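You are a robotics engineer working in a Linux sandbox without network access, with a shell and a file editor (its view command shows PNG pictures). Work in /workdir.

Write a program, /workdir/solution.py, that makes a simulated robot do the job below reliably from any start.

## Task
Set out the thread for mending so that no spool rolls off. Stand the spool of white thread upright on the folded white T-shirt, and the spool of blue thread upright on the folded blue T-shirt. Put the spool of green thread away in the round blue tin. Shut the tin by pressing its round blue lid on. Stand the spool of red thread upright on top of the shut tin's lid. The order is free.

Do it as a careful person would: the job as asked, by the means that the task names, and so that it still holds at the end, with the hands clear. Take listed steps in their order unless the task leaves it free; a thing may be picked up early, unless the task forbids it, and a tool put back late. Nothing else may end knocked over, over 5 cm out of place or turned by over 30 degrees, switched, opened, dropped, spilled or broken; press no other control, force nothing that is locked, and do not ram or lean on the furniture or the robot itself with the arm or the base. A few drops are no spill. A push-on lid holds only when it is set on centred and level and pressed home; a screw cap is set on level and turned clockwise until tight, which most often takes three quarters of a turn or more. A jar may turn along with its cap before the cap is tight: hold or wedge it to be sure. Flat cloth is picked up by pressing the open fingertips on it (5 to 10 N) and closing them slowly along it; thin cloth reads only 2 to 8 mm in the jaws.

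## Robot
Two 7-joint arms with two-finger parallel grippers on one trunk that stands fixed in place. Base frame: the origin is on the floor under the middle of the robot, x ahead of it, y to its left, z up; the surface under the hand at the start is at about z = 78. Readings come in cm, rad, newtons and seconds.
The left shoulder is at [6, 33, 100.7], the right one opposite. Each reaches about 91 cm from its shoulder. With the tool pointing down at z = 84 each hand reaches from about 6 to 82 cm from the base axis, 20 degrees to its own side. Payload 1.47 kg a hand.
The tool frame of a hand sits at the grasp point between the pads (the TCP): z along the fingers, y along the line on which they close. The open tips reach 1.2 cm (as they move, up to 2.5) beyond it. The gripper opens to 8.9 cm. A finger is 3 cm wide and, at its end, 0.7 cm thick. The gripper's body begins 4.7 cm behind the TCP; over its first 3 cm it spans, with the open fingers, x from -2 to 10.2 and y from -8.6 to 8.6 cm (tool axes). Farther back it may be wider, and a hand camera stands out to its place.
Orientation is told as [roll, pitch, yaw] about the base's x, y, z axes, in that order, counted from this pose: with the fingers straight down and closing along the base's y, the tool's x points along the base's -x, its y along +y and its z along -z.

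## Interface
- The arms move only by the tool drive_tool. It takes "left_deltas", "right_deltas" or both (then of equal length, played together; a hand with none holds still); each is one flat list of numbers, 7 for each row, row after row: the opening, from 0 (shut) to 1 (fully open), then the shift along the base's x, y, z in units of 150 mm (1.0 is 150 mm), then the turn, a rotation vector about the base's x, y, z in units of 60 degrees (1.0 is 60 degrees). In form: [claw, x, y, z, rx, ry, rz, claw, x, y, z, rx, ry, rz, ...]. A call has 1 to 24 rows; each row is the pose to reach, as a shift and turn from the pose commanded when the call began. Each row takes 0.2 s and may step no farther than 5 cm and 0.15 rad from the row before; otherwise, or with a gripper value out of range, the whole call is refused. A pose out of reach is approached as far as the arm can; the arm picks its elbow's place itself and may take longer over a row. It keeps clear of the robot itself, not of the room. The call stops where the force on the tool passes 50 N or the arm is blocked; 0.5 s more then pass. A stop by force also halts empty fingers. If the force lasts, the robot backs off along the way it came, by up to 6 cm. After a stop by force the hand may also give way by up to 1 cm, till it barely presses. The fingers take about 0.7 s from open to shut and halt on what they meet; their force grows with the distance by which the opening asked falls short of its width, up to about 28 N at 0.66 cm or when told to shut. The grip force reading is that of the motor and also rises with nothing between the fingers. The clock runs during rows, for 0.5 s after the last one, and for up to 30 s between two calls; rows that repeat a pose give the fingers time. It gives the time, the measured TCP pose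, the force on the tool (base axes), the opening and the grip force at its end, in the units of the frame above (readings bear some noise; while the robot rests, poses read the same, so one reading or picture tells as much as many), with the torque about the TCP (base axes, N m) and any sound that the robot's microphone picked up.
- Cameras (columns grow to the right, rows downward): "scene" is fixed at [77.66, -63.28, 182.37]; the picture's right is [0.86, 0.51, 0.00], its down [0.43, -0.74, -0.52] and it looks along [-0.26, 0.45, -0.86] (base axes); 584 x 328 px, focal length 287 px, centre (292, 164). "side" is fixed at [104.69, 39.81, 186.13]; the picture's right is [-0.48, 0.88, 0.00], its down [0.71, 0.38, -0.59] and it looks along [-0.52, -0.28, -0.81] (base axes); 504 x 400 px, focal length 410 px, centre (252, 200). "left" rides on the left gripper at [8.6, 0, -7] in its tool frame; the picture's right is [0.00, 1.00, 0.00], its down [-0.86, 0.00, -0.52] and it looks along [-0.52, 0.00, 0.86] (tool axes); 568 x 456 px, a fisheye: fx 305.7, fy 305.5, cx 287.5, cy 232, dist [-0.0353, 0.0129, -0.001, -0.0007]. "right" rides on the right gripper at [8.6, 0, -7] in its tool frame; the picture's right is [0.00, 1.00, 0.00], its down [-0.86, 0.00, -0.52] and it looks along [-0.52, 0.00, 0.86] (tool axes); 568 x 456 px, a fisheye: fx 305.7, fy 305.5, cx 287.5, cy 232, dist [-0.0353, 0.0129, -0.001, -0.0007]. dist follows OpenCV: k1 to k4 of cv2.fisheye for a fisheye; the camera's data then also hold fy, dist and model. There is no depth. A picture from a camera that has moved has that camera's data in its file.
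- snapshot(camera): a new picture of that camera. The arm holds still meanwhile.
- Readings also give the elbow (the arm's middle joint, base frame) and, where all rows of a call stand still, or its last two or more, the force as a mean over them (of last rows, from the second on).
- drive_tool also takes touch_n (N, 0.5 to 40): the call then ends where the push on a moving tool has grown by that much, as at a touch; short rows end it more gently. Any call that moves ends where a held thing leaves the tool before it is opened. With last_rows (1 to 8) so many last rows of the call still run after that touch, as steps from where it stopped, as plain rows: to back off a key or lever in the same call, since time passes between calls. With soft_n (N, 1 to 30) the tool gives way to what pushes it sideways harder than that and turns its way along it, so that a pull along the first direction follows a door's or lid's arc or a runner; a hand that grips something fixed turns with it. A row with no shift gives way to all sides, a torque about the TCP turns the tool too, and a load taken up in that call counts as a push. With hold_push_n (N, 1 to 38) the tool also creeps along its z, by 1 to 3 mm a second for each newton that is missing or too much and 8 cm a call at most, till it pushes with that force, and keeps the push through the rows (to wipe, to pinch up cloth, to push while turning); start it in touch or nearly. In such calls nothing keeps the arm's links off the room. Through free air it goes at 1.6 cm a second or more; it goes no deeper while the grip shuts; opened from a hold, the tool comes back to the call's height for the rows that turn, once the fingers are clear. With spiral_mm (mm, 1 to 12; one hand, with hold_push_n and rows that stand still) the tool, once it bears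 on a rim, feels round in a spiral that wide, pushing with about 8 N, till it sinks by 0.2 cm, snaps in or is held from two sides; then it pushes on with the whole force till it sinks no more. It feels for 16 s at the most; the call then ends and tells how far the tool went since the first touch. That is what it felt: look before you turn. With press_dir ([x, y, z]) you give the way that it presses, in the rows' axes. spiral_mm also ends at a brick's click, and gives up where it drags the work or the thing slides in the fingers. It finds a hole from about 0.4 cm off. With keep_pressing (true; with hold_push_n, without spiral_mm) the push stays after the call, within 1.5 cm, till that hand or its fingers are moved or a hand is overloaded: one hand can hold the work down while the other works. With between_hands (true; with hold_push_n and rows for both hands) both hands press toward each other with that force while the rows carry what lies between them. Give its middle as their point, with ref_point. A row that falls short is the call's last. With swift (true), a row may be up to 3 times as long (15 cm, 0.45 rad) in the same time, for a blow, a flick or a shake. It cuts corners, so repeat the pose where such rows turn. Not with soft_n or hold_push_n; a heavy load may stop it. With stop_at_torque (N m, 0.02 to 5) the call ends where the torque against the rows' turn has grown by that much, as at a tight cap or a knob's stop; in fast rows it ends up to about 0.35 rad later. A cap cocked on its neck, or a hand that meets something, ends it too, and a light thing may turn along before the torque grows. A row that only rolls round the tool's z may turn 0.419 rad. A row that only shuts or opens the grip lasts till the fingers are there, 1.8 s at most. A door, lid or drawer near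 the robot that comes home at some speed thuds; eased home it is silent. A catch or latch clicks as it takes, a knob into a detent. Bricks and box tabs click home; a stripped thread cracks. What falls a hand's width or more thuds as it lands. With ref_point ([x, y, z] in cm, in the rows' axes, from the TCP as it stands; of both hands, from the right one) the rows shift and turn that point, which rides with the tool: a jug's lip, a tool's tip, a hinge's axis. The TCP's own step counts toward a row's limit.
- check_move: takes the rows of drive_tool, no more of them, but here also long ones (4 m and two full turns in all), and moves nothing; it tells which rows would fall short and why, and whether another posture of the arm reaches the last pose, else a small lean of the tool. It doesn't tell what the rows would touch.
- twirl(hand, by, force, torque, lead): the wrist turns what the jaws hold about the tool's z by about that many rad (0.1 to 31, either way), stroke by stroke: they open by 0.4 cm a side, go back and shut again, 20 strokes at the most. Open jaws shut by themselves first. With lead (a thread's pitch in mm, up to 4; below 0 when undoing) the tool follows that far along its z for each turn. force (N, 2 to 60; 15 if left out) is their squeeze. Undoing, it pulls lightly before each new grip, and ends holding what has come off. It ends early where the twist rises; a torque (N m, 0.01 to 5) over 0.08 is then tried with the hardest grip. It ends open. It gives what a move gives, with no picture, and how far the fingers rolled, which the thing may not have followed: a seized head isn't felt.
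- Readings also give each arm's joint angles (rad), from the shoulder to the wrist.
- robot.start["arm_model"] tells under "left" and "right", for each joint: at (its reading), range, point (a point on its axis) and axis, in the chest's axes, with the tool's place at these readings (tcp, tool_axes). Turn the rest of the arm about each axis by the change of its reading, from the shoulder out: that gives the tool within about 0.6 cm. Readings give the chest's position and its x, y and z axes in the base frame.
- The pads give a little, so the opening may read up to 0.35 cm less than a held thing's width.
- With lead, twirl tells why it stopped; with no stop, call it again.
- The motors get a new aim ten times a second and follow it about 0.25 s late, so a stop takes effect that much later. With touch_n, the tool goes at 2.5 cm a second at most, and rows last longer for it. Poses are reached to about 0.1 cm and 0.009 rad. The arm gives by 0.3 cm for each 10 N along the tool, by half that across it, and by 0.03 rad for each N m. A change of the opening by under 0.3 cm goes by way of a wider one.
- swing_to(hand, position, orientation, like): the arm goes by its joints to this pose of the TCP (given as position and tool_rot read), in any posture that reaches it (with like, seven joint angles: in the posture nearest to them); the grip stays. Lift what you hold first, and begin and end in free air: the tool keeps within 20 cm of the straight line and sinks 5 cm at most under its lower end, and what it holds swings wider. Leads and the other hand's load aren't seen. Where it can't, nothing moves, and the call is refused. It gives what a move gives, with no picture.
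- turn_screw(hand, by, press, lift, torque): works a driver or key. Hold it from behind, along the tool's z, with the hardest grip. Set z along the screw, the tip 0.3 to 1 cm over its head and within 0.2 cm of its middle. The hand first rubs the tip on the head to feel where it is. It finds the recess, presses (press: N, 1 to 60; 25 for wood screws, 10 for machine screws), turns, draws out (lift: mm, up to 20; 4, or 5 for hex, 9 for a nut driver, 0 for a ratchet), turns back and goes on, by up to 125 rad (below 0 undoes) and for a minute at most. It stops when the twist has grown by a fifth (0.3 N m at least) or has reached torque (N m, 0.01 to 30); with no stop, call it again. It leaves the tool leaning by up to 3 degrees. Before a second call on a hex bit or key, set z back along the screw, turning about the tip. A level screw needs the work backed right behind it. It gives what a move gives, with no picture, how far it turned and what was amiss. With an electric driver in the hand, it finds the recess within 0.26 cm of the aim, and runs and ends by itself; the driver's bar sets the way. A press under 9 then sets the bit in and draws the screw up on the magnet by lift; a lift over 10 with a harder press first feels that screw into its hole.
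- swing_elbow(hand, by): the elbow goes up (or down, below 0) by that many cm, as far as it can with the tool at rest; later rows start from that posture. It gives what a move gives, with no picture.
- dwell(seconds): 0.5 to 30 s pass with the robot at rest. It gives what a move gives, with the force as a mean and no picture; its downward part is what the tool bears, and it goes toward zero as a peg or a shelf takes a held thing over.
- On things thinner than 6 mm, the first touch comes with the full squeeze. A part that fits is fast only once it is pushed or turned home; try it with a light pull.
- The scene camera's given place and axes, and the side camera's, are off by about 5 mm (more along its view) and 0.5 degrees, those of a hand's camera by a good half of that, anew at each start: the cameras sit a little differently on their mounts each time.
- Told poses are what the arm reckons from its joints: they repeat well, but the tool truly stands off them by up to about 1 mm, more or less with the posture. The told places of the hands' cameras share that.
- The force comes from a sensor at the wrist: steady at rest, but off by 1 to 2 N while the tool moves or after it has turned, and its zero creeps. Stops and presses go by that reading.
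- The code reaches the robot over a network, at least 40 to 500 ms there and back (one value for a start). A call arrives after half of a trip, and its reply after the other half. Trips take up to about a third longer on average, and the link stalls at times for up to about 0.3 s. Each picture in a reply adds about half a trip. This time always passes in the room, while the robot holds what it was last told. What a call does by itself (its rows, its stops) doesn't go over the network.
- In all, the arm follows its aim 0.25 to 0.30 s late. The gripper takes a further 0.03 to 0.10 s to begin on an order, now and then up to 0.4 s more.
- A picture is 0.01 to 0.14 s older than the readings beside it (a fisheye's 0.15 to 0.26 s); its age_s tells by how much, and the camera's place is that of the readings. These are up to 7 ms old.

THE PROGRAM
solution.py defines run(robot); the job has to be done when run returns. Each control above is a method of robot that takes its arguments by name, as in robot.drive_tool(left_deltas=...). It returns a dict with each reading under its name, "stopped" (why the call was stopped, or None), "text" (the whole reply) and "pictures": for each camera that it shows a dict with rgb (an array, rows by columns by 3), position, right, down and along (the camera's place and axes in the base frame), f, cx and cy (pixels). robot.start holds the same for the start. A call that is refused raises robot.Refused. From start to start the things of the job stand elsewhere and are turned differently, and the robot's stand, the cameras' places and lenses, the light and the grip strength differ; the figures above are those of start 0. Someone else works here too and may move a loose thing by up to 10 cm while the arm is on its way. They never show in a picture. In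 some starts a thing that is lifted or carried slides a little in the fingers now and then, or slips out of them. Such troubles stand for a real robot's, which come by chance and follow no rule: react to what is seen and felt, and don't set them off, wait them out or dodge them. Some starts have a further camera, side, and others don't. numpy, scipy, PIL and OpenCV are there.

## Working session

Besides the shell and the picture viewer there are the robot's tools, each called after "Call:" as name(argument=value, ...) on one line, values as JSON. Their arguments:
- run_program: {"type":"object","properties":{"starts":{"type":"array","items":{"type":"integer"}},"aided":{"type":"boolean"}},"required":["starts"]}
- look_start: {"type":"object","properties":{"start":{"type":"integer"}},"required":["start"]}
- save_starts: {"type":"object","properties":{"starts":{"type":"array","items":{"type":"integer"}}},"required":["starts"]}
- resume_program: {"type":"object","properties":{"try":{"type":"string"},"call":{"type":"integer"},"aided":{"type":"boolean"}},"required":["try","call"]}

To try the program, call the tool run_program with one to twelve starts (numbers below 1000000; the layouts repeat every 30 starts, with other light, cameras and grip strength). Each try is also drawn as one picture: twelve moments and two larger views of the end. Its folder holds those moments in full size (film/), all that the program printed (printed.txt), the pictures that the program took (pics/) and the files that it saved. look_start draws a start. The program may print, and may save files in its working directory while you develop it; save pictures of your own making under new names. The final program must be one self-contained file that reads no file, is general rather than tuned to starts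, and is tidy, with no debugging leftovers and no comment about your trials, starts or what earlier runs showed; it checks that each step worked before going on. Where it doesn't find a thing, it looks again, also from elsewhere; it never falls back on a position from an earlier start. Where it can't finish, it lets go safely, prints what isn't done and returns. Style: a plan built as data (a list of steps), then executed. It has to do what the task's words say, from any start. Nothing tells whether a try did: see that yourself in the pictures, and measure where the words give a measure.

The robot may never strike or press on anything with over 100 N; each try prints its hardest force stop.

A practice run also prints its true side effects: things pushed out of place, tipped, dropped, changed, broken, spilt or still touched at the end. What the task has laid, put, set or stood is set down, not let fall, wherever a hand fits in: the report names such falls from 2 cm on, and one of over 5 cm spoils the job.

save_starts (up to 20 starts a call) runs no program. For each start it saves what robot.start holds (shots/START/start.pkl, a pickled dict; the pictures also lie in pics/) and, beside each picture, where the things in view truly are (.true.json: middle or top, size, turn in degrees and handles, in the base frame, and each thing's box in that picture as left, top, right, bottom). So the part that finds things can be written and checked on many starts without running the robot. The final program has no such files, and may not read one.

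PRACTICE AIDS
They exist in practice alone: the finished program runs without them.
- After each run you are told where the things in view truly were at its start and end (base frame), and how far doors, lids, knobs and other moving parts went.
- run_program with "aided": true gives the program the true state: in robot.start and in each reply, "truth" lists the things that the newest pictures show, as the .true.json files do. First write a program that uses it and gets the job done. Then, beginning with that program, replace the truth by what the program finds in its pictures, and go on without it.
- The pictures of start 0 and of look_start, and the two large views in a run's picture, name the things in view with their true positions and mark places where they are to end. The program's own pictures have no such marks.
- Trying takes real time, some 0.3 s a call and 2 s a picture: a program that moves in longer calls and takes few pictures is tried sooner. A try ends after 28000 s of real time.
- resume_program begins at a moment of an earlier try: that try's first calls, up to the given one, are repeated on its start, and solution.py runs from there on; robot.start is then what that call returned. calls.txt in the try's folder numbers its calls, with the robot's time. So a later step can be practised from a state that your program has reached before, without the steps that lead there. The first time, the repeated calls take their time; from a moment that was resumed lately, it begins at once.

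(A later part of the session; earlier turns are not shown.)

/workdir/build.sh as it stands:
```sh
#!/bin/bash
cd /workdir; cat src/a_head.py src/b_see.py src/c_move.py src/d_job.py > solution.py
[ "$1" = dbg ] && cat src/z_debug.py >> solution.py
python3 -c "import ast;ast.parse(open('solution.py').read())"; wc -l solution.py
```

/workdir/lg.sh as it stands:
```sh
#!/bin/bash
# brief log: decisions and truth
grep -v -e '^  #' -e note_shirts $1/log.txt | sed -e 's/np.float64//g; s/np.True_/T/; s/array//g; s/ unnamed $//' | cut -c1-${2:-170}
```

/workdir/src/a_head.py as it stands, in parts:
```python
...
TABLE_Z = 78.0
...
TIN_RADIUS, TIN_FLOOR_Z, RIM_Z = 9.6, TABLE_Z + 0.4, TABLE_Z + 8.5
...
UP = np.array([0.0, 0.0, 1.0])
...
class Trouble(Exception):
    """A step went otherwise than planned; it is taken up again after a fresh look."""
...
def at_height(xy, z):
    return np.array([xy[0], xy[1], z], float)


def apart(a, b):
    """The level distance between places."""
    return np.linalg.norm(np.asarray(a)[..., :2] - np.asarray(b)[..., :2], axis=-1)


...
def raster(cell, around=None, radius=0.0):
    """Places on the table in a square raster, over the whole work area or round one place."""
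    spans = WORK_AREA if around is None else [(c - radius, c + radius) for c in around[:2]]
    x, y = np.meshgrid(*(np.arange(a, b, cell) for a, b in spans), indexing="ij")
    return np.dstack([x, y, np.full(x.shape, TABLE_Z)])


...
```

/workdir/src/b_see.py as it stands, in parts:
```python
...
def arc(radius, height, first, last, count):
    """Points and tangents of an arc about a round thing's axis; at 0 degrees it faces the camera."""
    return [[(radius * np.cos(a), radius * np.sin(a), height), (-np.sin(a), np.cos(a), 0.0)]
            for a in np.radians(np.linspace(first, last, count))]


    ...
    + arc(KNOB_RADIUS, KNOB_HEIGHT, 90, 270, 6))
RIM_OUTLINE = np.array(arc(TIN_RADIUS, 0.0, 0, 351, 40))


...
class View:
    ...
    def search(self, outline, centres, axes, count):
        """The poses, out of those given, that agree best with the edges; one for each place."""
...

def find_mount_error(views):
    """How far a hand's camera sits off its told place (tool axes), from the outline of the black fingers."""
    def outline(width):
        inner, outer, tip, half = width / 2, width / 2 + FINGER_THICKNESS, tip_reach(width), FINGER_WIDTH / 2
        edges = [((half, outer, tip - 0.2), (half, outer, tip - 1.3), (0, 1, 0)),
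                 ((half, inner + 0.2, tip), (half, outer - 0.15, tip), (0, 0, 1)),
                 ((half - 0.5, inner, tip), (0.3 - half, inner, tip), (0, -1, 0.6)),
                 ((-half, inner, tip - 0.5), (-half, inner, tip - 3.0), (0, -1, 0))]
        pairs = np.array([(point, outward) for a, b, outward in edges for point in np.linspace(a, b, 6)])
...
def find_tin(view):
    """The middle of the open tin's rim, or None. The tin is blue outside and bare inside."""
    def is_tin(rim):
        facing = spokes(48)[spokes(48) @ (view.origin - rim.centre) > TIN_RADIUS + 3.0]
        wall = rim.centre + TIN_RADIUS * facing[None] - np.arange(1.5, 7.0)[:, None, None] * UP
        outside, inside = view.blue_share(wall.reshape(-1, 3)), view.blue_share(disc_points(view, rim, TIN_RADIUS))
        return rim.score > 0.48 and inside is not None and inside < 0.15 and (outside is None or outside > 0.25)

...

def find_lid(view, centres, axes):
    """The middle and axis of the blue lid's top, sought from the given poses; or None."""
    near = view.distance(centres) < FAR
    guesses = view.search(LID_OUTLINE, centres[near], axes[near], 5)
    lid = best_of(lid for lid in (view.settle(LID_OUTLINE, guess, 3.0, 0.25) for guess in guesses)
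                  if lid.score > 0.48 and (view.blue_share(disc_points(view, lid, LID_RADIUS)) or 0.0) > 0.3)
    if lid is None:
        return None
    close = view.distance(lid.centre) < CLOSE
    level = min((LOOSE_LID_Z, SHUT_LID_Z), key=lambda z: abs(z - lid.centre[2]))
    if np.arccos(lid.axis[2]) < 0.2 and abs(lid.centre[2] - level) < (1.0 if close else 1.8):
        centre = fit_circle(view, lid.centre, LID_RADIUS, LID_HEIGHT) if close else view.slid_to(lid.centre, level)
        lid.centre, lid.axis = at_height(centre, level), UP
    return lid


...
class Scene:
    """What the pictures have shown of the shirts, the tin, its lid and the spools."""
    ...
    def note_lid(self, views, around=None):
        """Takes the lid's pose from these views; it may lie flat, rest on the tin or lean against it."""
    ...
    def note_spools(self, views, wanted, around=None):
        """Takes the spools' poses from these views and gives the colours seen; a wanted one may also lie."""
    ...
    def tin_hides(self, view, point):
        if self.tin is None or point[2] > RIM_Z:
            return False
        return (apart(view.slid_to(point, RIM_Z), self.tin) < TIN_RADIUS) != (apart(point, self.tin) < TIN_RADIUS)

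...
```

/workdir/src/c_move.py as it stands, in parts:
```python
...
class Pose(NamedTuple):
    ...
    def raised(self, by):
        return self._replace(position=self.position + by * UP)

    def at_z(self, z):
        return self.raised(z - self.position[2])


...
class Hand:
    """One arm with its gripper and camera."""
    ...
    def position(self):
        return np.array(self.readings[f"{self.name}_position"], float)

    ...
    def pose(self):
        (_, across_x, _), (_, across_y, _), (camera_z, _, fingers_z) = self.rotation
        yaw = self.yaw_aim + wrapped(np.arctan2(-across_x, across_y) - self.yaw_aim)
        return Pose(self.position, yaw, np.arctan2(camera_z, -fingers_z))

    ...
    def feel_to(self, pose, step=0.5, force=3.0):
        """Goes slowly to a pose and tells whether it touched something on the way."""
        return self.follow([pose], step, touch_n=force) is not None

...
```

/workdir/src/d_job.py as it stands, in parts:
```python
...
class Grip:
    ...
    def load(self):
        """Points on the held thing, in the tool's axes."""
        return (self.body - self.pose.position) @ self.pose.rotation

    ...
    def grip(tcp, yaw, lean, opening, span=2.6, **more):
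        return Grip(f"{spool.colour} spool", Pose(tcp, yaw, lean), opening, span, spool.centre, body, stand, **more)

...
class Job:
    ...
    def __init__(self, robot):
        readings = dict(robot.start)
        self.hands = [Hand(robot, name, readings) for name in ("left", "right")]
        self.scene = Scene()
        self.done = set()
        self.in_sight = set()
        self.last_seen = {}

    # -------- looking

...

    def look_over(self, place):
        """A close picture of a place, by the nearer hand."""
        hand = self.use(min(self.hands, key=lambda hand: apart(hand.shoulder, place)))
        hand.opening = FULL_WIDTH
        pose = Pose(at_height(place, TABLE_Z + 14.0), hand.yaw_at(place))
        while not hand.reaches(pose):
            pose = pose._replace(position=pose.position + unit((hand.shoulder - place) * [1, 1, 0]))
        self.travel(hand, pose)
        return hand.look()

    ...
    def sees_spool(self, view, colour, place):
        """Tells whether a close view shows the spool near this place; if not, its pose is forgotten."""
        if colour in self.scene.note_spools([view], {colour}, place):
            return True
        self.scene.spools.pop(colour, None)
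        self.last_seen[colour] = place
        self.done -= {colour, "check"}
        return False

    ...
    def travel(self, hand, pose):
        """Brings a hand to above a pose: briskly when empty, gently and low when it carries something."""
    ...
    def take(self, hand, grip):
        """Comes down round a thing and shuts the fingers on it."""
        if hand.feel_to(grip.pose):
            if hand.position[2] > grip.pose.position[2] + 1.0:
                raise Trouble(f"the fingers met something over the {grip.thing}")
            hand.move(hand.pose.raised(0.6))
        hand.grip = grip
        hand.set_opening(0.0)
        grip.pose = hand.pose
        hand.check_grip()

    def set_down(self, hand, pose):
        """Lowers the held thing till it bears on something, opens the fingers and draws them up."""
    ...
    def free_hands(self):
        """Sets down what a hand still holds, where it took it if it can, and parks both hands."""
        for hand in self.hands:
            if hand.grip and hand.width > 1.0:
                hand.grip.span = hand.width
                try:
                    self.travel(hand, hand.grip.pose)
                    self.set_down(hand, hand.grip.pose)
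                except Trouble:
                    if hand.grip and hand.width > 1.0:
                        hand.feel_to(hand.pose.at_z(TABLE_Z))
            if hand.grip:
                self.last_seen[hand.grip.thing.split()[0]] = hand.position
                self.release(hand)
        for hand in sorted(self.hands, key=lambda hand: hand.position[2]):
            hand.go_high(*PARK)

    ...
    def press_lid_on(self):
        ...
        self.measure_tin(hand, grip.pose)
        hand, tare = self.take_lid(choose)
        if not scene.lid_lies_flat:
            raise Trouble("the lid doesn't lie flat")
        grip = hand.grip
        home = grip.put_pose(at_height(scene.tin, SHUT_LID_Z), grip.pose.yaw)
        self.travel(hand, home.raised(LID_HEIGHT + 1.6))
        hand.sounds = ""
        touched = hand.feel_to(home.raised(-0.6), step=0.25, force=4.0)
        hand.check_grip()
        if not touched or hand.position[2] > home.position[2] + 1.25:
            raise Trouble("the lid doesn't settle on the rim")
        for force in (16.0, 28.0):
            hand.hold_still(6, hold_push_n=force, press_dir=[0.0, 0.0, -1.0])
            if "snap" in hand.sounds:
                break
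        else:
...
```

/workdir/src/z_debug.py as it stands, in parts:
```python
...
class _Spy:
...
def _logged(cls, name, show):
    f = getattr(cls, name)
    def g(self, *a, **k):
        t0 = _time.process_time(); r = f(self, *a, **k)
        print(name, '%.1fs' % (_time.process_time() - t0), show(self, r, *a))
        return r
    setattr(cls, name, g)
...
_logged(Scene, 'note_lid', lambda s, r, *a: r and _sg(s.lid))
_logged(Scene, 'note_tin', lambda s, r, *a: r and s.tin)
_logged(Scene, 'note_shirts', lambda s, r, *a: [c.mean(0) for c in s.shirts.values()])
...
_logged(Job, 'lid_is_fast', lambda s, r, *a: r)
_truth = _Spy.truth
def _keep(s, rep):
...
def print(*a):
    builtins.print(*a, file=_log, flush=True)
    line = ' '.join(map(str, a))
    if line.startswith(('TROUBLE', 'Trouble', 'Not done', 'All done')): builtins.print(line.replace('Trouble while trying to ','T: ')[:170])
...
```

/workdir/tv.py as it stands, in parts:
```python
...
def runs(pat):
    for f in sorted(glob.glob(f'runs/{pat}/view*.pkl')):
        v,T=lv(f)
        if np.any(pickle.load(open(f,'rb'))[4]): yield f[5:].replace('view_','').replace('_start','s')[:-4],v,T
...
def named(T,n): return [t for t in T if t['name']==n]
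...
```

```bash
cd /workdir && ./lg.sh runs/011_start2 150 | sed -n 2,26p; echo ......; ./lg.sh runs/011_start3 150 | sed -n 2,14p; echo ...; grep -n -B8 -A12 'tin\[57' runs/011_start3/log.txt | cut -c1-150 | head -60
```

```text
note_tin 0.4s [55.44 12.4  86.5 ]
note_lid 1.5s [55.62 -9.68 79.65]0.88
note_spools 0.5s red[ 42.79 -22.35  80.15]1.05 white[42.64 15.39 80.15]1.02 blue[ 39.1  -12.42  80.15]1.03 green[41.98  2.34 80.15]0.98
choose_move 0.4s ('left', ([42.64, 15.39, 80.95]), (3.27), 0.0, 6.0, T, ([51., 40., 80.]), True)
note_spools 0.7s white[42.96 15.4  80.15]0.69 green[42.07  2.19 80.15]1.06
note_spools 0.6s green[42.2   2.25 80.15]0.71
note_spools 0.2s white[43.02 15.45 80.15]1.07 green[42.07  2.28 80.15]1.06
choose_move 0.5s ('left', ([43.02, 15.45, 82.35]), (3.14), 0.0, 6.0, T, ([51., 40., 80.]), True)
note_spools 0.6s white[43.04 15.35 80.15]0.68 green[41.98  2.15 80.15]1.05
note_spools 0.8s green[42.02  2.19 80.15]1.03
note_spools 0.2s white[42.99 15.43 80.15]1.09 green[42.1   2.28 80.15]1.06
choose_move 0.5s ('left', ([42.99, 15.43, 82.35]), (3.14), 0.0, 6.0, T, ([51., 40., 80.]), True)
note_spools 0.7s white[42.93 15.43 80.15]0.64 green[42.01  2.18 80.15]1.07
note_spools 0.7s green[42.    2.15 80.15]1.03
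note_spools 0.2s white[42.97 15.42 80.15]1.10 green[42.08  2.26 80.15]1.06
choose_move 0.6s ('left', ([42.97, 15.42, 82.35]), (3.14), 0.0, 6.0, T, ([51., 40., 80.]), True)
note_spools 0.7s white[42.93 15.39 80.15]0.69 green[41.97  2.18 80.15]1.06
note_spools 0.7s green[42.    2.19 80.15]1.05
note_spools 0.2s white[42.99 15.43 80.15]1.08 green[42.1   2.24 80.15]1.06
choose_move 0.5s ('left', ([42.99, 15.43, 82.35]), (3.14), 0.0, 6.0, T, ([51., 40., 80.]), True)
note_spools 0.7s white[42.97 15.37 80.15]0.71 green[41.98  2.18 80.15]1.04
note_spools 0.7s green[42.01  2.16 80.15]1.05
note_spools 0.2s white[43.01 15.43 80.15]1.09 green[42.13  2.27 80.15]1.06
choose_move 0.5s ('left', ([43.01, 15.43, 82.35]), (3.14), 0.0, 6.0, T, ([51., 40., 80.]), True)
note_spools 0.7s white[42.85 15.36 80.15]0.67 green[42.    2.19 80.15]1.05
......
note_tin 0.5s [55.64 12.24 86.5 ]
note_lid 1.5s [55.81 -9.77 79.65]0.91
note_spools 0.5s green[40.67 -0.44 80.15]0.99 blue[42.13 -7.68 80.15]0.97 red[41.94 20.43 80.15]1.08 white[46.5  26.75 80.15]1.00
choose_move 0.3s ('left', ([46.5 , 26.75, 80.95]), (1.57), 0.0, 6.0, T, ([51., 50., 80.]), True)
    TRUE tin[56.9, 17.8, 82.2]/0
note_spools 0.2s red[41.67 20.45 80.15]0.99 white[46.35 26.8  80.15]1.06
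note_spools 0.1s red[41.75 20.46 80.15]0.93 white[46.39 26.71 80.15]0.97
    TRUE tin[57.1, 17.8, 82.2]/0
Trouble while trying to stand the white spool on the white shirt: the fingers met something over the white spool
note_tin 0.4s [56.58 17.75 86.5 ]
note_lid 1.2s [55.78 -9.62 79.65]0.91
note_spools 0.6s green[40.66 -0.42 80.15]1.00 blue[42.1  -7.72 80.15]0.98 red[42.01 20.41 80.15]1.08 white[46.37 26.73 80.15]1.03
choose_move 0.3s ('left', ([46.37, 26.73, 80.95]), (2.35), 0.0, 6.0, T, ([51., 50., 80.]), True)
...
13-    TRUE tin[56.9, 17.8, 82.2]/0
14-  #7 l t14.7 n3 [46.46, 26.65, 89.48] [-0.005, 0.002, 1.414] F [-0.4, -0.4, 0.1] w 6.0 q2,7 -0.218 -1.384 
15-  #8 snapshot {'camera': 'left'}
16-note_spools 0.2s red[41.67 20.45 80.15]0.99 white[46.35 26.8  80.15]1.06 unnamed 
17-  #9 l t17.8 n9 [46.41, 26.82, 85.53] [0.007, 0.003, 1.413] F [0.1, -0.1, -0.4] w 6.0 q2,7 -0.061 -1.518 
18-  #10 snapshot {'camera': 'left'}
19-note_spools 0.1s red[41.75 20.46 80.15]0.93 white[46.39 26.71 80.15]0.97 unnamed 
20-  #11 l t20.1 n11 [46.44, 26.82, 84.51] [-0.005, 0.002, 1.414] F [0.2, -0.1, 0.0] w 6.0 q2,7 -0.023 -1.557 ['stopped in row 4 (left hand): the forc
21:    TRUE tin[57.1, 17.8, 82.2]/0
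22-Trouble while trying to stand the white spool on the white shirt: the fingers met something over the white spool
23-  #12 l t22.8 n10 [46.36, 26.81, 97.05] [0.002, -0.004, 1.414] F [0.4, 0.0, -0.3] w 6.0 q2,7 -0.342 -1.326 
24-  #13 l t26.2 n13 [35.98, 23.96, 113.03] [-0.004, 0.005, 0.098] F [-1.0, 1.4, -0.4] w 8.88 q2,7 -0.761 -2.244 
25-  #14 r t28.6 n8 [36.03, -24.0, 113.02] [0.002, -0.004, -0.105] F [-0.3, -0.3, -0.1] w 8.88 q2,7 -0.565 -2.564 
26-  #15 snapshot {'camera': 'left'}
27-  #16 snapshot {'camera': 'right'}
28-note_shirts 0.2s [array([51., 50.]), array([ 50., -38.])]
29-note_tin 0.4s [56.58 17.75 86.5 ]
30-note_lid 1.2s [55.78 -9.62 79.65]0.91
31-note_spools 0.6s green[40.66 -0.42 80.15]1.00 blue[42.1  -7.72 80.15]0.98 red[42.01 20.41 80.15]1.08 white[46.37 26.73 80.15]1.03 unnamed 
32-choose_move 0.3s ('left', array([46.37, 26.73, 80.95]), np.float64(2.35), 0.0, 6.0, np.True_, array([51., 50., 80.]), True)
33-  #17 r t34.4 n8 [29.91, -44.05, 109.95] [-0.003, 0.005, -0.792] F [0.1, 0.1, -0.1] w 8.88 q2,7 -0.852 -2.33 
--
144-note_lid 0.2s [56.   -9.46 79.65]0.83
145-  #86 l t189.0 n8 [56.04, -9.45, 82.34] [-0.005, 0.005, 0.363] F [-0.1, -0.2, 0.2] w 5.15 q2,7 0.822 -2.236 
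146-  #87 l t190.6 n2 [56.04, -9.45, 82.36] [-0.005, 0.005, 0.363] F [0.1, 0.0, 0.1] w 2.12 q2,7 0.822 -2.236 
147-  #88 l t192.5 n5 [56.02, -9.42, 86.39] [0.001, 0.007, 0.363] F [-0.3, -0.2, -1.3] w 2.12 q2,7 0.78 -2.218 
148-    TRUE lid[56.0, -9.4, 83.7]/0
149-  #89 l t197.9 n23 [56.96, 17.95, 92.73] [0.004, 0.0, 0.363] F [-0.2, -0.2, -0.8] w 2.12 q2,7 0.278 -2.602 
150-    TRUE lid[56.9, 18.0, 90.1]/1
151-  #90 l t201.8 n17 [57.09, 17.89, 89.59] [-0.004, 0.005, 0.363] F [0.4, 0.3, 0.3] w 2.12 q2,7 0.319 -2.628 ['stopped in row 16 (left hand): the fo
152:    TRUE tin[57.0, 17.8, 82.2]/0 lid[57.0, 17.9, 86.9]/0
153-  #91 l t203.7 n6 [57.22, 17.85, 89.47] [-0.005, 0.0, 0.363] F [-3.8, 0.9, 15.3] w 2.12 q2,7 0.323 -2.628 ['heard: snap']
154:    TRUE spool[57.2, 17.8, 80.5]/0 tin[57.2, 17.8, 82.2]/0 lid[57.2, 17.8, 86.8]/0
155-  #92 l t206.2 n2 [57.22, 17.85, 89.47] [-0.007, 0.0, 0.363] F [0.1, 0.2, -0.2] w 4.75 q2,7 0.319 -2.627 
156-  #93 l t207.9 n5 [57.04, 17.92, 91.51] [0.002, 0.002, 0.363] F [0.0, 0.2, -0.6] w 4.75 q2,7 0.291 -2.608 
157-  #94 l t209.1 n2 [57.22, 17.85, 92.41] [0.004, 0.003, 0.363] F [0.0, 0.5, -0.8] w 4.75 q2,7 0.288 -2.602 
158-  #95 l t210.9 n5 [57.24, 17.84, 97.06] [0.002, 0.002, 0.363] F [0.1, 0.2, -0.3] w 4.75 q2,7 0.243 -2.581 
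159-  #96 l t213.5 n9 [36.01, 24.06, 112.95] [-0.005, 0.001, 0.101] F [-0.3, 0.4, -0.6] w 8.88 q2,7 -0.579 -2.532 
160-  #97 r t215.9 n8 [35.97, -23.97, 113.02] [-0.004, 0.004, -0.098] F [-0.1, 0.0, 0.0] w 8.88 q2,7 -0.559 -2.571 
161-  #98 snapshot {'camera': 'left'}
162-  #99 snapshot {'camera': 'right'}
163-note_shirts 0.3s [array([51., 49.]), array([ 50., -38.])]
164-note_lid 1.5s [57.24 18.06 86.75]0.84
165-note_spools 0.6s blue[ 49.92 -38.    82.15]0.92 red[42.04 20.45 80.15]1.07 white[51.29 50.05 82.15]0.61 unnamed 
166-choose_move 0.6s ('left', array([42.04, 20.45, 80.95]), np.float64(0.65), 0.0, 6.0, np.True_, array([60.94, 18.06, 86.95]), True)
```

```bash
cd /workdir && cat > ts10.py <<'E'
exec(open('tv.py').read())
res=[]
for name,v,T in runs(sys.argv[1]):
    if v.tcp[2]>100 or v.width<4: continue
    L=named(T,'lid'); Ti=named(T,'sewing tin')
    sc=Scene(); shut=L and L[0]['centre'][2]>85
    t=find_tin(v)
    if Ti: sc.tin=at_height(Ti[0]['centre'],RIM_Z)
    okl=L and sc.note_lid([v],np.array(L[0]['centre']))
    e=t and Ti and apart(t.centre,Ti[0]['centre']); el=okl and np.linalg.norm(sc.lid.centre-L[0]['centre'])
    print(name,'shut' if shut else '', 'dtin %.0f'%apart(v.tcp,Ti[0]['centre']) if Ti else '','tin',t and ('%.1f'%e if Ti else 'FALSE', '%.2f'%t.score),'lid',okl and ('%.1f'%el,'%.2f'%sc.lid.score,sc.lid.upright))
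E
python3 ts10.py '011_start[0345]' > /tmp/o.txt; sed 's/np.//g' /tmp/o.txt | awk '{printf "%-85s", $0; if (NR%2==0) printf "\n"}' | tr -d "'" | head -50
```

```text
011s0/008_left  dtin 17 tin None lid False                                           011s0/010_left  dtin 17 tin None lid False                                           
011s0/019_left  dtin 35 tin None lid False                                           011s0/027_right  dtin 29 tin None lid (0.4, 0.55, True_)                         
011s0/029_right  dtin 29 tin None lid False                                          011s0/033_right  dtin 34 tin None lid (0.4, 0.77, True_)                         
011s0/035_right  dtin 34 tin None lid (0.4, 0.52, True_)                         011s0/044_right  dtin 52 tin None lid False                                          
011s0/052_left  dtin 18 tin None lid False                                           011s0/054_left  dtin 18 tin None lid False                                           
011s0/065_left  dtin 0 tin (0.1, 0.90) lid (0.3, 0.53, True_)                011s0/074_left  dtin 0 tin (0.1, 0.92) lid (0.6, 0.65, True_)                
011s0/077_left  dtin 22 tin None lid (0.1, 0.79, True_)                          011s0/079_left  dtin 22 tin None lid (0.2, 0.74, True_)                          
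011s0/096_left shut dtin 23 tin None lid False                                       011s0/098_left shut dtin 23 tin None lid False                                       
011s0/109_left shut dtin 4 tin None lid (0.2, 0.84, True_)                       011s0/116_left shut dtin 35 tin None lid False                                       
011s3/008_left  dtin 14 tin None lid False                                           011s3/010_left  dtin 14 tin None lid False                                           
011s3/020_left  dtin 14 tin None lid False                                           011s3/022_left  dtin 14 tin None lid False                                           
011s3/031_left  dtin 33 tin None lid False                                           011s3/039_right  dtin 30 tin None lid (3.8, 0.52, False_)                        
011s3/041_right  dtin 30 tin None lid False                                          011s3/050_right  dtin 56 tin None lid False                                          
011s3/058_left  dtin 25 tin None lid (0.5, 0.64, True_)                          011s3/060_left  dtin 24 tin None lid False                                           
011s3/071_left  dtin 0 tin (0.1, 0.90) lid False                                 011s3/080_left  dtin 0 tin (0.2, 0.94) lid False                                 
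011s3/083_left  dtin 27 tin None lid (0.1, 0.85, True_)                          011s3/085_left  dtin 27 tin None lid (0.1, 0.83, True_)                          
011s3/102_left shut dtin 15 tin None lid False                                       011s3/104_left shut dtin 16 tin None lid False                                       
011s3/119_left shut dtin 3 tin None lid (0.1, 0.83, True_)                       011s3/126_left shut dtin 33 tin (30.6, 0.50) lid False                           
011s4/007_left  dtin 16 tin None lid False                                           011s4/009_left  dtin 16 tin None lid False                                           
011s4/018_left  dtin 28 tin None lid False                                           011s4/026_right  dtin 30 tin None lid False                                          
011s4/028_right  dtin 30 tin None lid False                                          011s4/037_right  dtin 51 tin None lid False                                          
011s4/045_left  dtin 18 tin None lid (0.6, 0.60, True_)                          011s4/047_left  dtin 18 tin None lid False                                           
011s4/058_left  dtin 0 tin (0.1, 0.92) lid False                                 011s4/067_left  dtin 0 tin (0.1, 0.96) lid (0.1, 0.67, True_)                
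011s4/070_left  dtin 22 tin None lid (0.1, 0.81, True_)                          011s4/072_left  dtin 22 tin None lid (0.1, 0.75, True_)                          
011s4/089_left shut dtin 24 tin None lid False                                       011s4/091_left shut dtin 24 tin None lid False                                       
011s4/102_left shut dtin 4 tin None lid (0.1, 0.87, True_)                       011s4/109_left shut dtin 28 tin None lid False                                       
011s5/007_left  dtin 18 tin None lid (0.3, 0.62, True_)                          011s5/009_left  dtin 17 tin None lid False                                           
011s5/018_left  dtin 37 tin None lid False                                           011s5/026_right  dtin 33 tin None lid (0.6, 0.69, True_)                         
011s5/028_right  dtin 33 tin None lid False                                          011s5/037_right  dtin 51 tin None lid False                                          
011s5/045_left  dtin 19 tin None lid (0.3, 0.66, True_)                          011s5/047_left  dtin 19 tin None lid False                                           
011s5/050_left  dtin 19 tin (0.3, 0.51) lid (0.2, 0.77, True_)               011s5/054_right  dtin 22 tin None lid False                                          
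011s5/056_right  dtin 22 tin None lid False                                          011s5/067_right  dtin 0 tin (0.2, 0.94) lid (0.1, 0.65, True_)               
011s5/076_left  dtin 1 tin (0.2, 0.95) lid (0.1, 0.73, True_)                011s5/079_left  dtin 22 tin None lid (0.2, 0.84, True_)                          
011s5/081_left  dtin 22 tin None lid (0.2, 0.78, True_)                          011s5/098_left shut dtin 26 tin None lid False                                       
011s5/100_left shut dtin 26 tin None lid False                                       011s5/111_left shut dtin 4 tin None lid (0.2, 0.88, True_)                       
011s5/118_left shut dtin 37 tin None lid False                                       
```

```bash
cd /workdir && python3 - <<'E'
import pickle,cv2,numpy as np,glob
for s in (0,3,7,12):
    st=pickle.load(open(f'shots/{s}/start.pkl','rb')); p=st['pictures']['scene']
    print({k:(np.round(v,2).tolist() if k!='rgb' and not isinstance(v,str) else getattr(v,'shape',v)) for k,v in p.items()})
print(sorted(glob.glob('runs/011_start3/film/*')))
ims=[cv2.imread(f) for f in sorted(glob.glob('runs/011_start3/film/*'))[:6]]
print([i.shape for i in ims])
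E
```

```text
{'position': [77.66, -63.28, 182.37], 'right': [0.86, 0.51, 0.0], 'down': [0.43, -0.74, -0.52], 'along': [-0.26, 0.45, -0.86], 'f': 287.1, 'cx': 292.0, 'cy': 164.0, 'age_s': 0.04, 'rgb': (328, 584, 3)}
{'position': [106.16, 67.48, 165.91], 'right': [-0.66, 0.75, 0.0], 'down': [0.51, 0.45, -0.74], 'along': [-0.55, -0.49, -0.68], 'f': 417.0, 'cx': 292.0, 'cy': 164.0, 'age_s': 0.04, 'rgb': (328, 584, 3)}
{'position': [120.64, 5.7, 173.51], 'right': [-0.1, 0.99, 0.0], 'down': [0.72, 0.07, -0.69], 'along': [-0.69, -0.07, -0.72], 'f': 450.6, 'cx': 292.0, 'cy': 164.0, 'age_s': 0.09, 'rgb': (328, 584, 3)}
{'position': [70.13, -78.64, 167.94], 'right': [0.93, 0.37, 0.0], 'down': [0.29, -0.72, -0.63], 'along': [-0.24, 0.58, -0.78], 'f': 293.7, 'cx': 292.0, 'cy': 164.0, 'age_s': 0.11, 'rgb': (328, 584, 3)}
['runs/011_start3/film/00_0s.png', 'runs/011_start3/film/01_20s.png', 'runs/011_start3/film/02_40s.png', 'runs/011_start3/film/03_59s.png', 'runs/011_start3/film/04_81s.png', 'runs/011_start3/film/05_100s.png', 'runs/011_start3/film/06_114s.png', 'runs/011_start3/film/07_138s.png', 'runs/011_start3/film/08_171s.png', 'runs/011_start3/film/09_204s.png', 'runs/011_start3/film/10_240s.png', 'runs/011_start3/film/11_279s.png']
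[(400, 640, 3), (400, 640, 3), (400, 640, 3), (400, 640, 3), (400, 640, 3), (400, 640, 3)]
```

View /workdir/runs/011_start3/film.png

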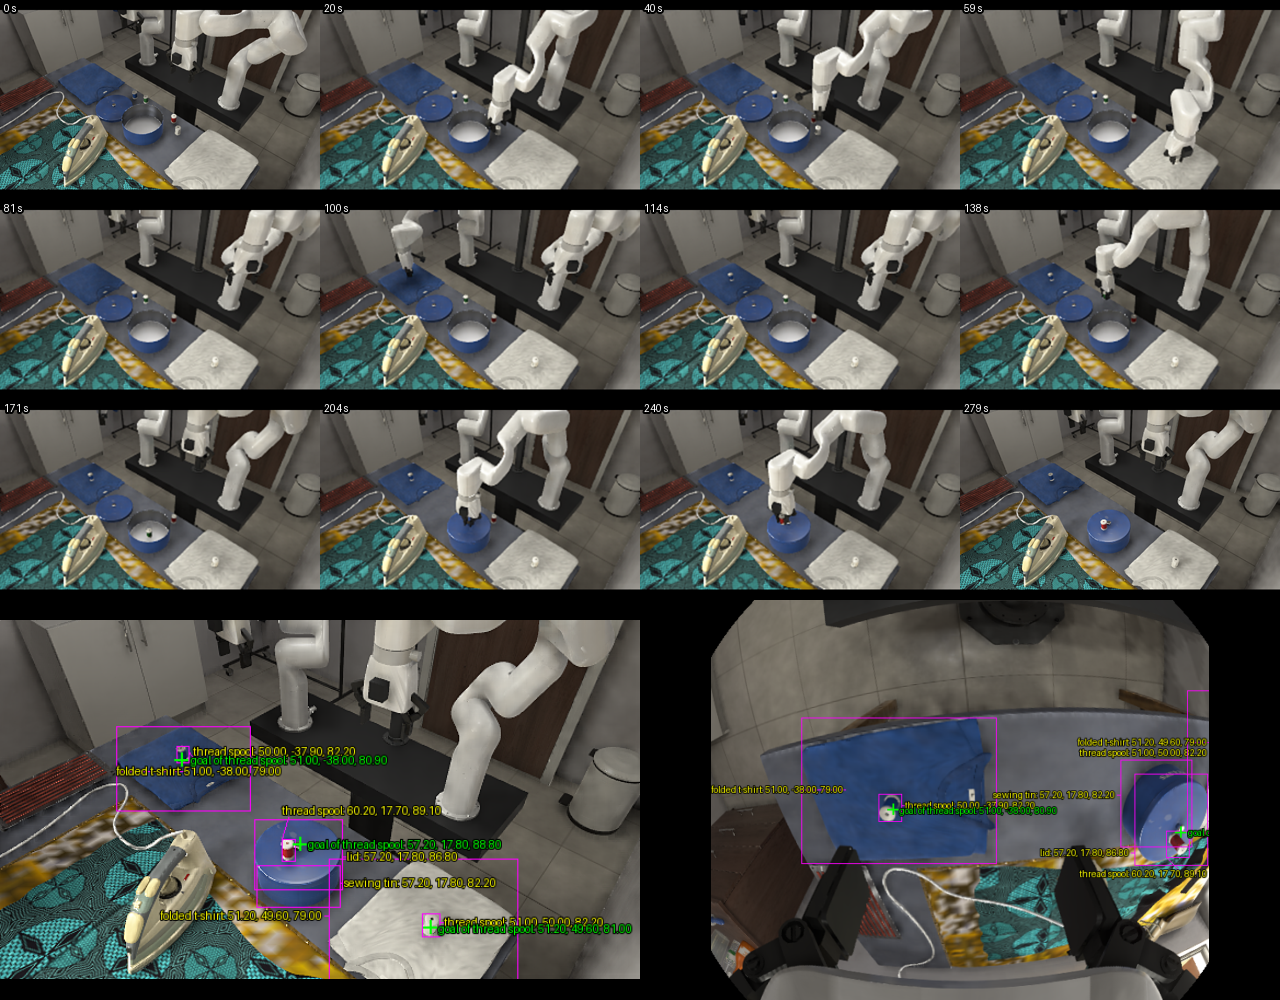

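```bash
cd /workdir && cat > ts11.py <<'E'
exec(open('tv.py').read())
class FixedView(View):
    def __init__(self, picture):
        super().__init__({"dist": [1/3, 2/15, 17/315, 62/2835], **picture}, np.zeros(3), np.eye(3), 0.0)
        self.free = np.ones(self.rgb.shape[:2], np.uint8)
TO=np.concatenate([RIM_OUTLINE,np.array(arc(TIN_RADIUS,TABLE_Z-RIM_Z,-70,70,14))])
for s in range(20):
    st=pickle.load(open(f'shots/{s}/start.pkl','rb'))
    T=json.load(open(glob.glob(f'shots/{s}/pics/*scene.true.json')[0]))['things']
    c=at_height(named(T,'sewing tin')[0]['centre'],RIM_Z)
    v=FixedView(st['pictures']['scene']); t0=time.time()
    out=[]
    for O in (RIM_OUTLINE,TO):
        f=v.search(O,raster(0.4,c,13)+(RIM_Z-TABLE_Z)*UP,UP,3)
        out.append([((g.centre-c)[:2].round(1).tolist(),round(float(g.score),2)) for g in f[:2]])
    print(s,'dist' in st['pictures']['scene'],out,'%.2f'%(time.time()-t0))
E
python3 ts11.py
```

```text
0 False [[([-0.2, 0.2], 0.65), ([2.6, -4.6], 0.53)], [([-0.2, 0.6], 0.69), ([-0.6, -1.4], 0.47)]] 0.08
1 False [[([-1.0, -2.2], 0.75), ([-3.0, -1.8], 0.48)], [([-1.0, -1.8], 0.75), ([-3.0, -2.2], 0.46)]] 0.07
2 False [[([-0.2, 0.2], 0.76), ([2.6, -3.4], 0.66)], [([-0.2, 0.2], 0.79), ([2.6, -3.4], 0.52)]] 0.07
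3 False [[([0.6, -0.2], 0.64), ([5.8, 5.8], 0.61)], [([0.6, -0.6], 0.67), ([5.4, 5.8], 0.47)]] 0.06
4 False [[([-0.6, -0.2], 0.78), ([2.6, -1.8], 0.58)], [([-0.6, -0.2], 0.79), ([3.0, -2.6], 0.54)]] 0.07
5 False [[([7.0, 6.2], 0.76), ([0.6, 1.4], 0.76)], [([0.6, 1.4], 0.77), ([7.0, 6.2], 0.6)]] 0.07
6 False [[([-0.6, -1.4], 0.59), ([3.0, -6.2], 0.58)], [([-0.2, -1.0], 0.64), ([3.0, -6.2], 0.46)]] 0.06
7 False [[([1.0, -0.2], 0.75), ([8.6, -0.2], 0.71)], [([1.0, -0.2], 0.79), ([4.2, -0.6], 0.61)]] 0.07
8 False [[([1.0, 0.2], 0.73), ([1.0, 2.2], 0.6)], [([0.6, 0.2], 0.76), ([1.0, 2.2], 0.61)]] 0.07
9 False [[([-0.6, -0.6], 0.77), ([1.8, -8.2], 0.55)], [([-0.6, -0.6], 0.78), ([2.2, -8.2], 0.42)]] 0.07
10 False [[([1.4, -1.0], 0.79), ([1.0, 1.0], 0.51)], [([1.4, -0.6], 0.78), ([1.8, -2.6], 0.45)]] 0.07
11 False [[([0.6, -0.6], 0.74), ([0.6, -2.6], 0.64)], [([0.6, -0.6], 0.77), ([0.6, -2.6], 0.59)]] 0.07
12 False [[([-0.6, -1.4], 0.76), ([1.0, -9.0], 0.57)], [([-0.6, -1.0], 0.79), ([1.4, -1.4], 0.54)]] 0.07
13 False [[([-0.6, -0.6], 0.71), ([5.4, 5.4], 0.65)], [([-0.6, -0.6], 0.71), ([5.8, 5.4], 0.47)]] 0.07
14 False [[([5.8, 5.0], 0.79), ([-0.2, -0.2], 0.78)], [([-0.2, -0.2], 0.81), ([5.0, 3.8], 0.63)]] 0.06
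15 False [[([-0.6, -0.2], 0.74), ([5.4, -1.0], 0.63)], [([-1.0, -0.2], 0.77), ([2.2, -1.4], 0.55)]] 0.07
16 False [[([-0.6, 0.6], 0.76), ([-1.0, 2.6], 0.57)], [([-0.6, 0.6], 0.76), ([-0.6, 2.6], 0.54)]] 0.07
17 False [[([-0.2, -0.2], 0.73), ([0.2, 1.8], 0.57)], [([-0.2, -0.2], 0.75), ([0.2, 1.8], 0.57)]] 0.07
18 False [[([-0.2, 0.6], 0.64), ([3.4, -2.2], 0.58)], [([-0.2, 0.6], 0.7), ([3.0, -2.2], 0.54)]] 0.07
19 False [[([-1.0, -0.6], 0.71), ([-2.2, -2.2], 0.52)], [([-1.0, -0.6], 0.72), ([-2.2, -2.2], 0.53)]] 0.07
```

```bash
cd /workdir && python3 - <<'E'
p='src/b_see.py'; s=open(p).read()
s=s.replace("""RIM_OUTLINE = np.array(arc(TIN_RADIUS, 0.0, 0, 351, 40))
""","""TIN_OUTLINE = np.array(arc(TIN_RADIUS, 0.0, 0, 351, 40) + arc(TIN_RADIUS, TABLE_Z - RIM_Z, -70, 70, 14))
RIM_OUTLINE = TIN_OUTLINE[:40]
""")
s=s.replace('''def find_mount_error(views):''','''class FixedView(View):
    """A picture from the fixed camera, whose plain lens is told as a fisheye's series for the tangent."""

    def __init__(self, picture):
        super().__init__({"dist": [1 / 3, 2 / 15, 17 / 315, 62 / 2835], **picture}, None, np.eye(3), 0.0)
        self.free = np.ones(self.rgb.shape[:2], np.uint8)


def find_mount_error(views):''')
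s=s.replace("return rim.score > 0.48 and","return rim.score > 0.55 and").replace("if lid.score > 0.48 and","if lid.score > 0.55 and")
s=s.replace('''def find_lid(view, centres, axes):''','''def shows_tin_moved(view, tin):
    """Whether a view from afar shows the tin clearly off the place where it was."""
    found = view.search(TIN_OUTLINE, raster(0.4, tin, 13.0) + (RIM_Z - TABLE_Z) * UP, UP, 1)
    return any(rim.score > 0.55 and apart(rim.centre, tin) > 3.0 for rim in found)


def find_lid(view, centres, axes):''')
open(p,'w').write(s)

p='src/d_job.py'; s=open(p).read()
s=s.replace("""        self.hands = [Hand(robot, name, readings) for name in ("left", "right")]
""","""        self.robot = robot
        self.hands = [Hand(robot, name, readings) for name in ("left", "right")]
""")
s=s.replace("""        self.last_seen = {}
""","""        self.last_seen = {}
        self.doubted_tin = np.zeros(3)
""")
s=s.replace('''    def look_over(self, place):''','''    def check_tin(self):
        """It is a Trouble if the fixed camera shows the tin elsewhere, unless a survey has already disproved that."""
        tin = self.scene.tin
        view = FixedView(self.robot.snapshot(camera="scene")["pictures"]["scene"])
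        if apart(tin, self.doubted_tin) > 2.0 and shows_tin_moved(view, tin):
            self.doubted_tin = tin
            raise Trouble("the tin seems to have been moved")

    def look_over(self, place):''')
s=s.replace('''        """Tells whether a close view shows the spool near this place; if not, its pose is forgotten."""
        if colour in self.scene.note_spools([view], {colour}, place):
            return True
''','''        """Tells whether a close view shows the spool near this place, or the tin hides it; else it is forgotten."""
        if colour in self.scene.note_spools([view], {colour}, place):
            return True
        if colour in self.scene.spools and self.scene.tin_hides(view, place):
            return True
''')
s=s.replace('''        """Comes down round a thing and shuts the fingers on it."""
''','''        """Comes down round a thing and shuts the fingers on it."""
        self.check_tin()
''')
s=s.replace("""                    self.travel(hand, hand.grip.pose)
                    self.set_down(hand, hand.grip.pose)
""","""                    self.travel(hand, hand.grip.pose.at_z(hand.position[2] + 4.0))
                    self.set_down(hand, hand.grip.pose)
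""")
s=s.replace("hand.feel_to(home.raised(-0.6), step=0.25, force=4.0)","hand.feel_to(home.raised(-0.5), step=0.25, force=4.0)")
open(p,'w').write(s)

p='src/z_debug.py'; s=open(p).read()
s=s.replace("_truth = _Spy.truth","""_stm = shows_tin_moved
def shows_tin_moved(view, tin):
    f = view.search(TIN_OUTLINE, raster(0.4, tin, 13.0) + (RIM_Z - TABLE_Z) * UP, UP, 2)
    print('tin_from_afar', [((g.centre - tin)[:2], round(float(g.score), 2)) for g in f])
    return _stm(view, tin)
_truth = _Spy.truth""")
s=s.replace("_logged(Scene, 'note_tin', lambda s, r, *a: r and s.tin)","_logged(Scene, 'note_tin', lambda s, r, *a: r and (s.tin, [t and round(float(t.score), 2) for t in _tins[-len(a[0]):]]))\n_tins = []\n_ft = find_tin\ndef find_tin(v):\n    _tins.append(_ft(v)); return _tins[-1]")
open(p,'w').write(s)
E
./build.sh dbg
```

```text
1470 solution.py
```

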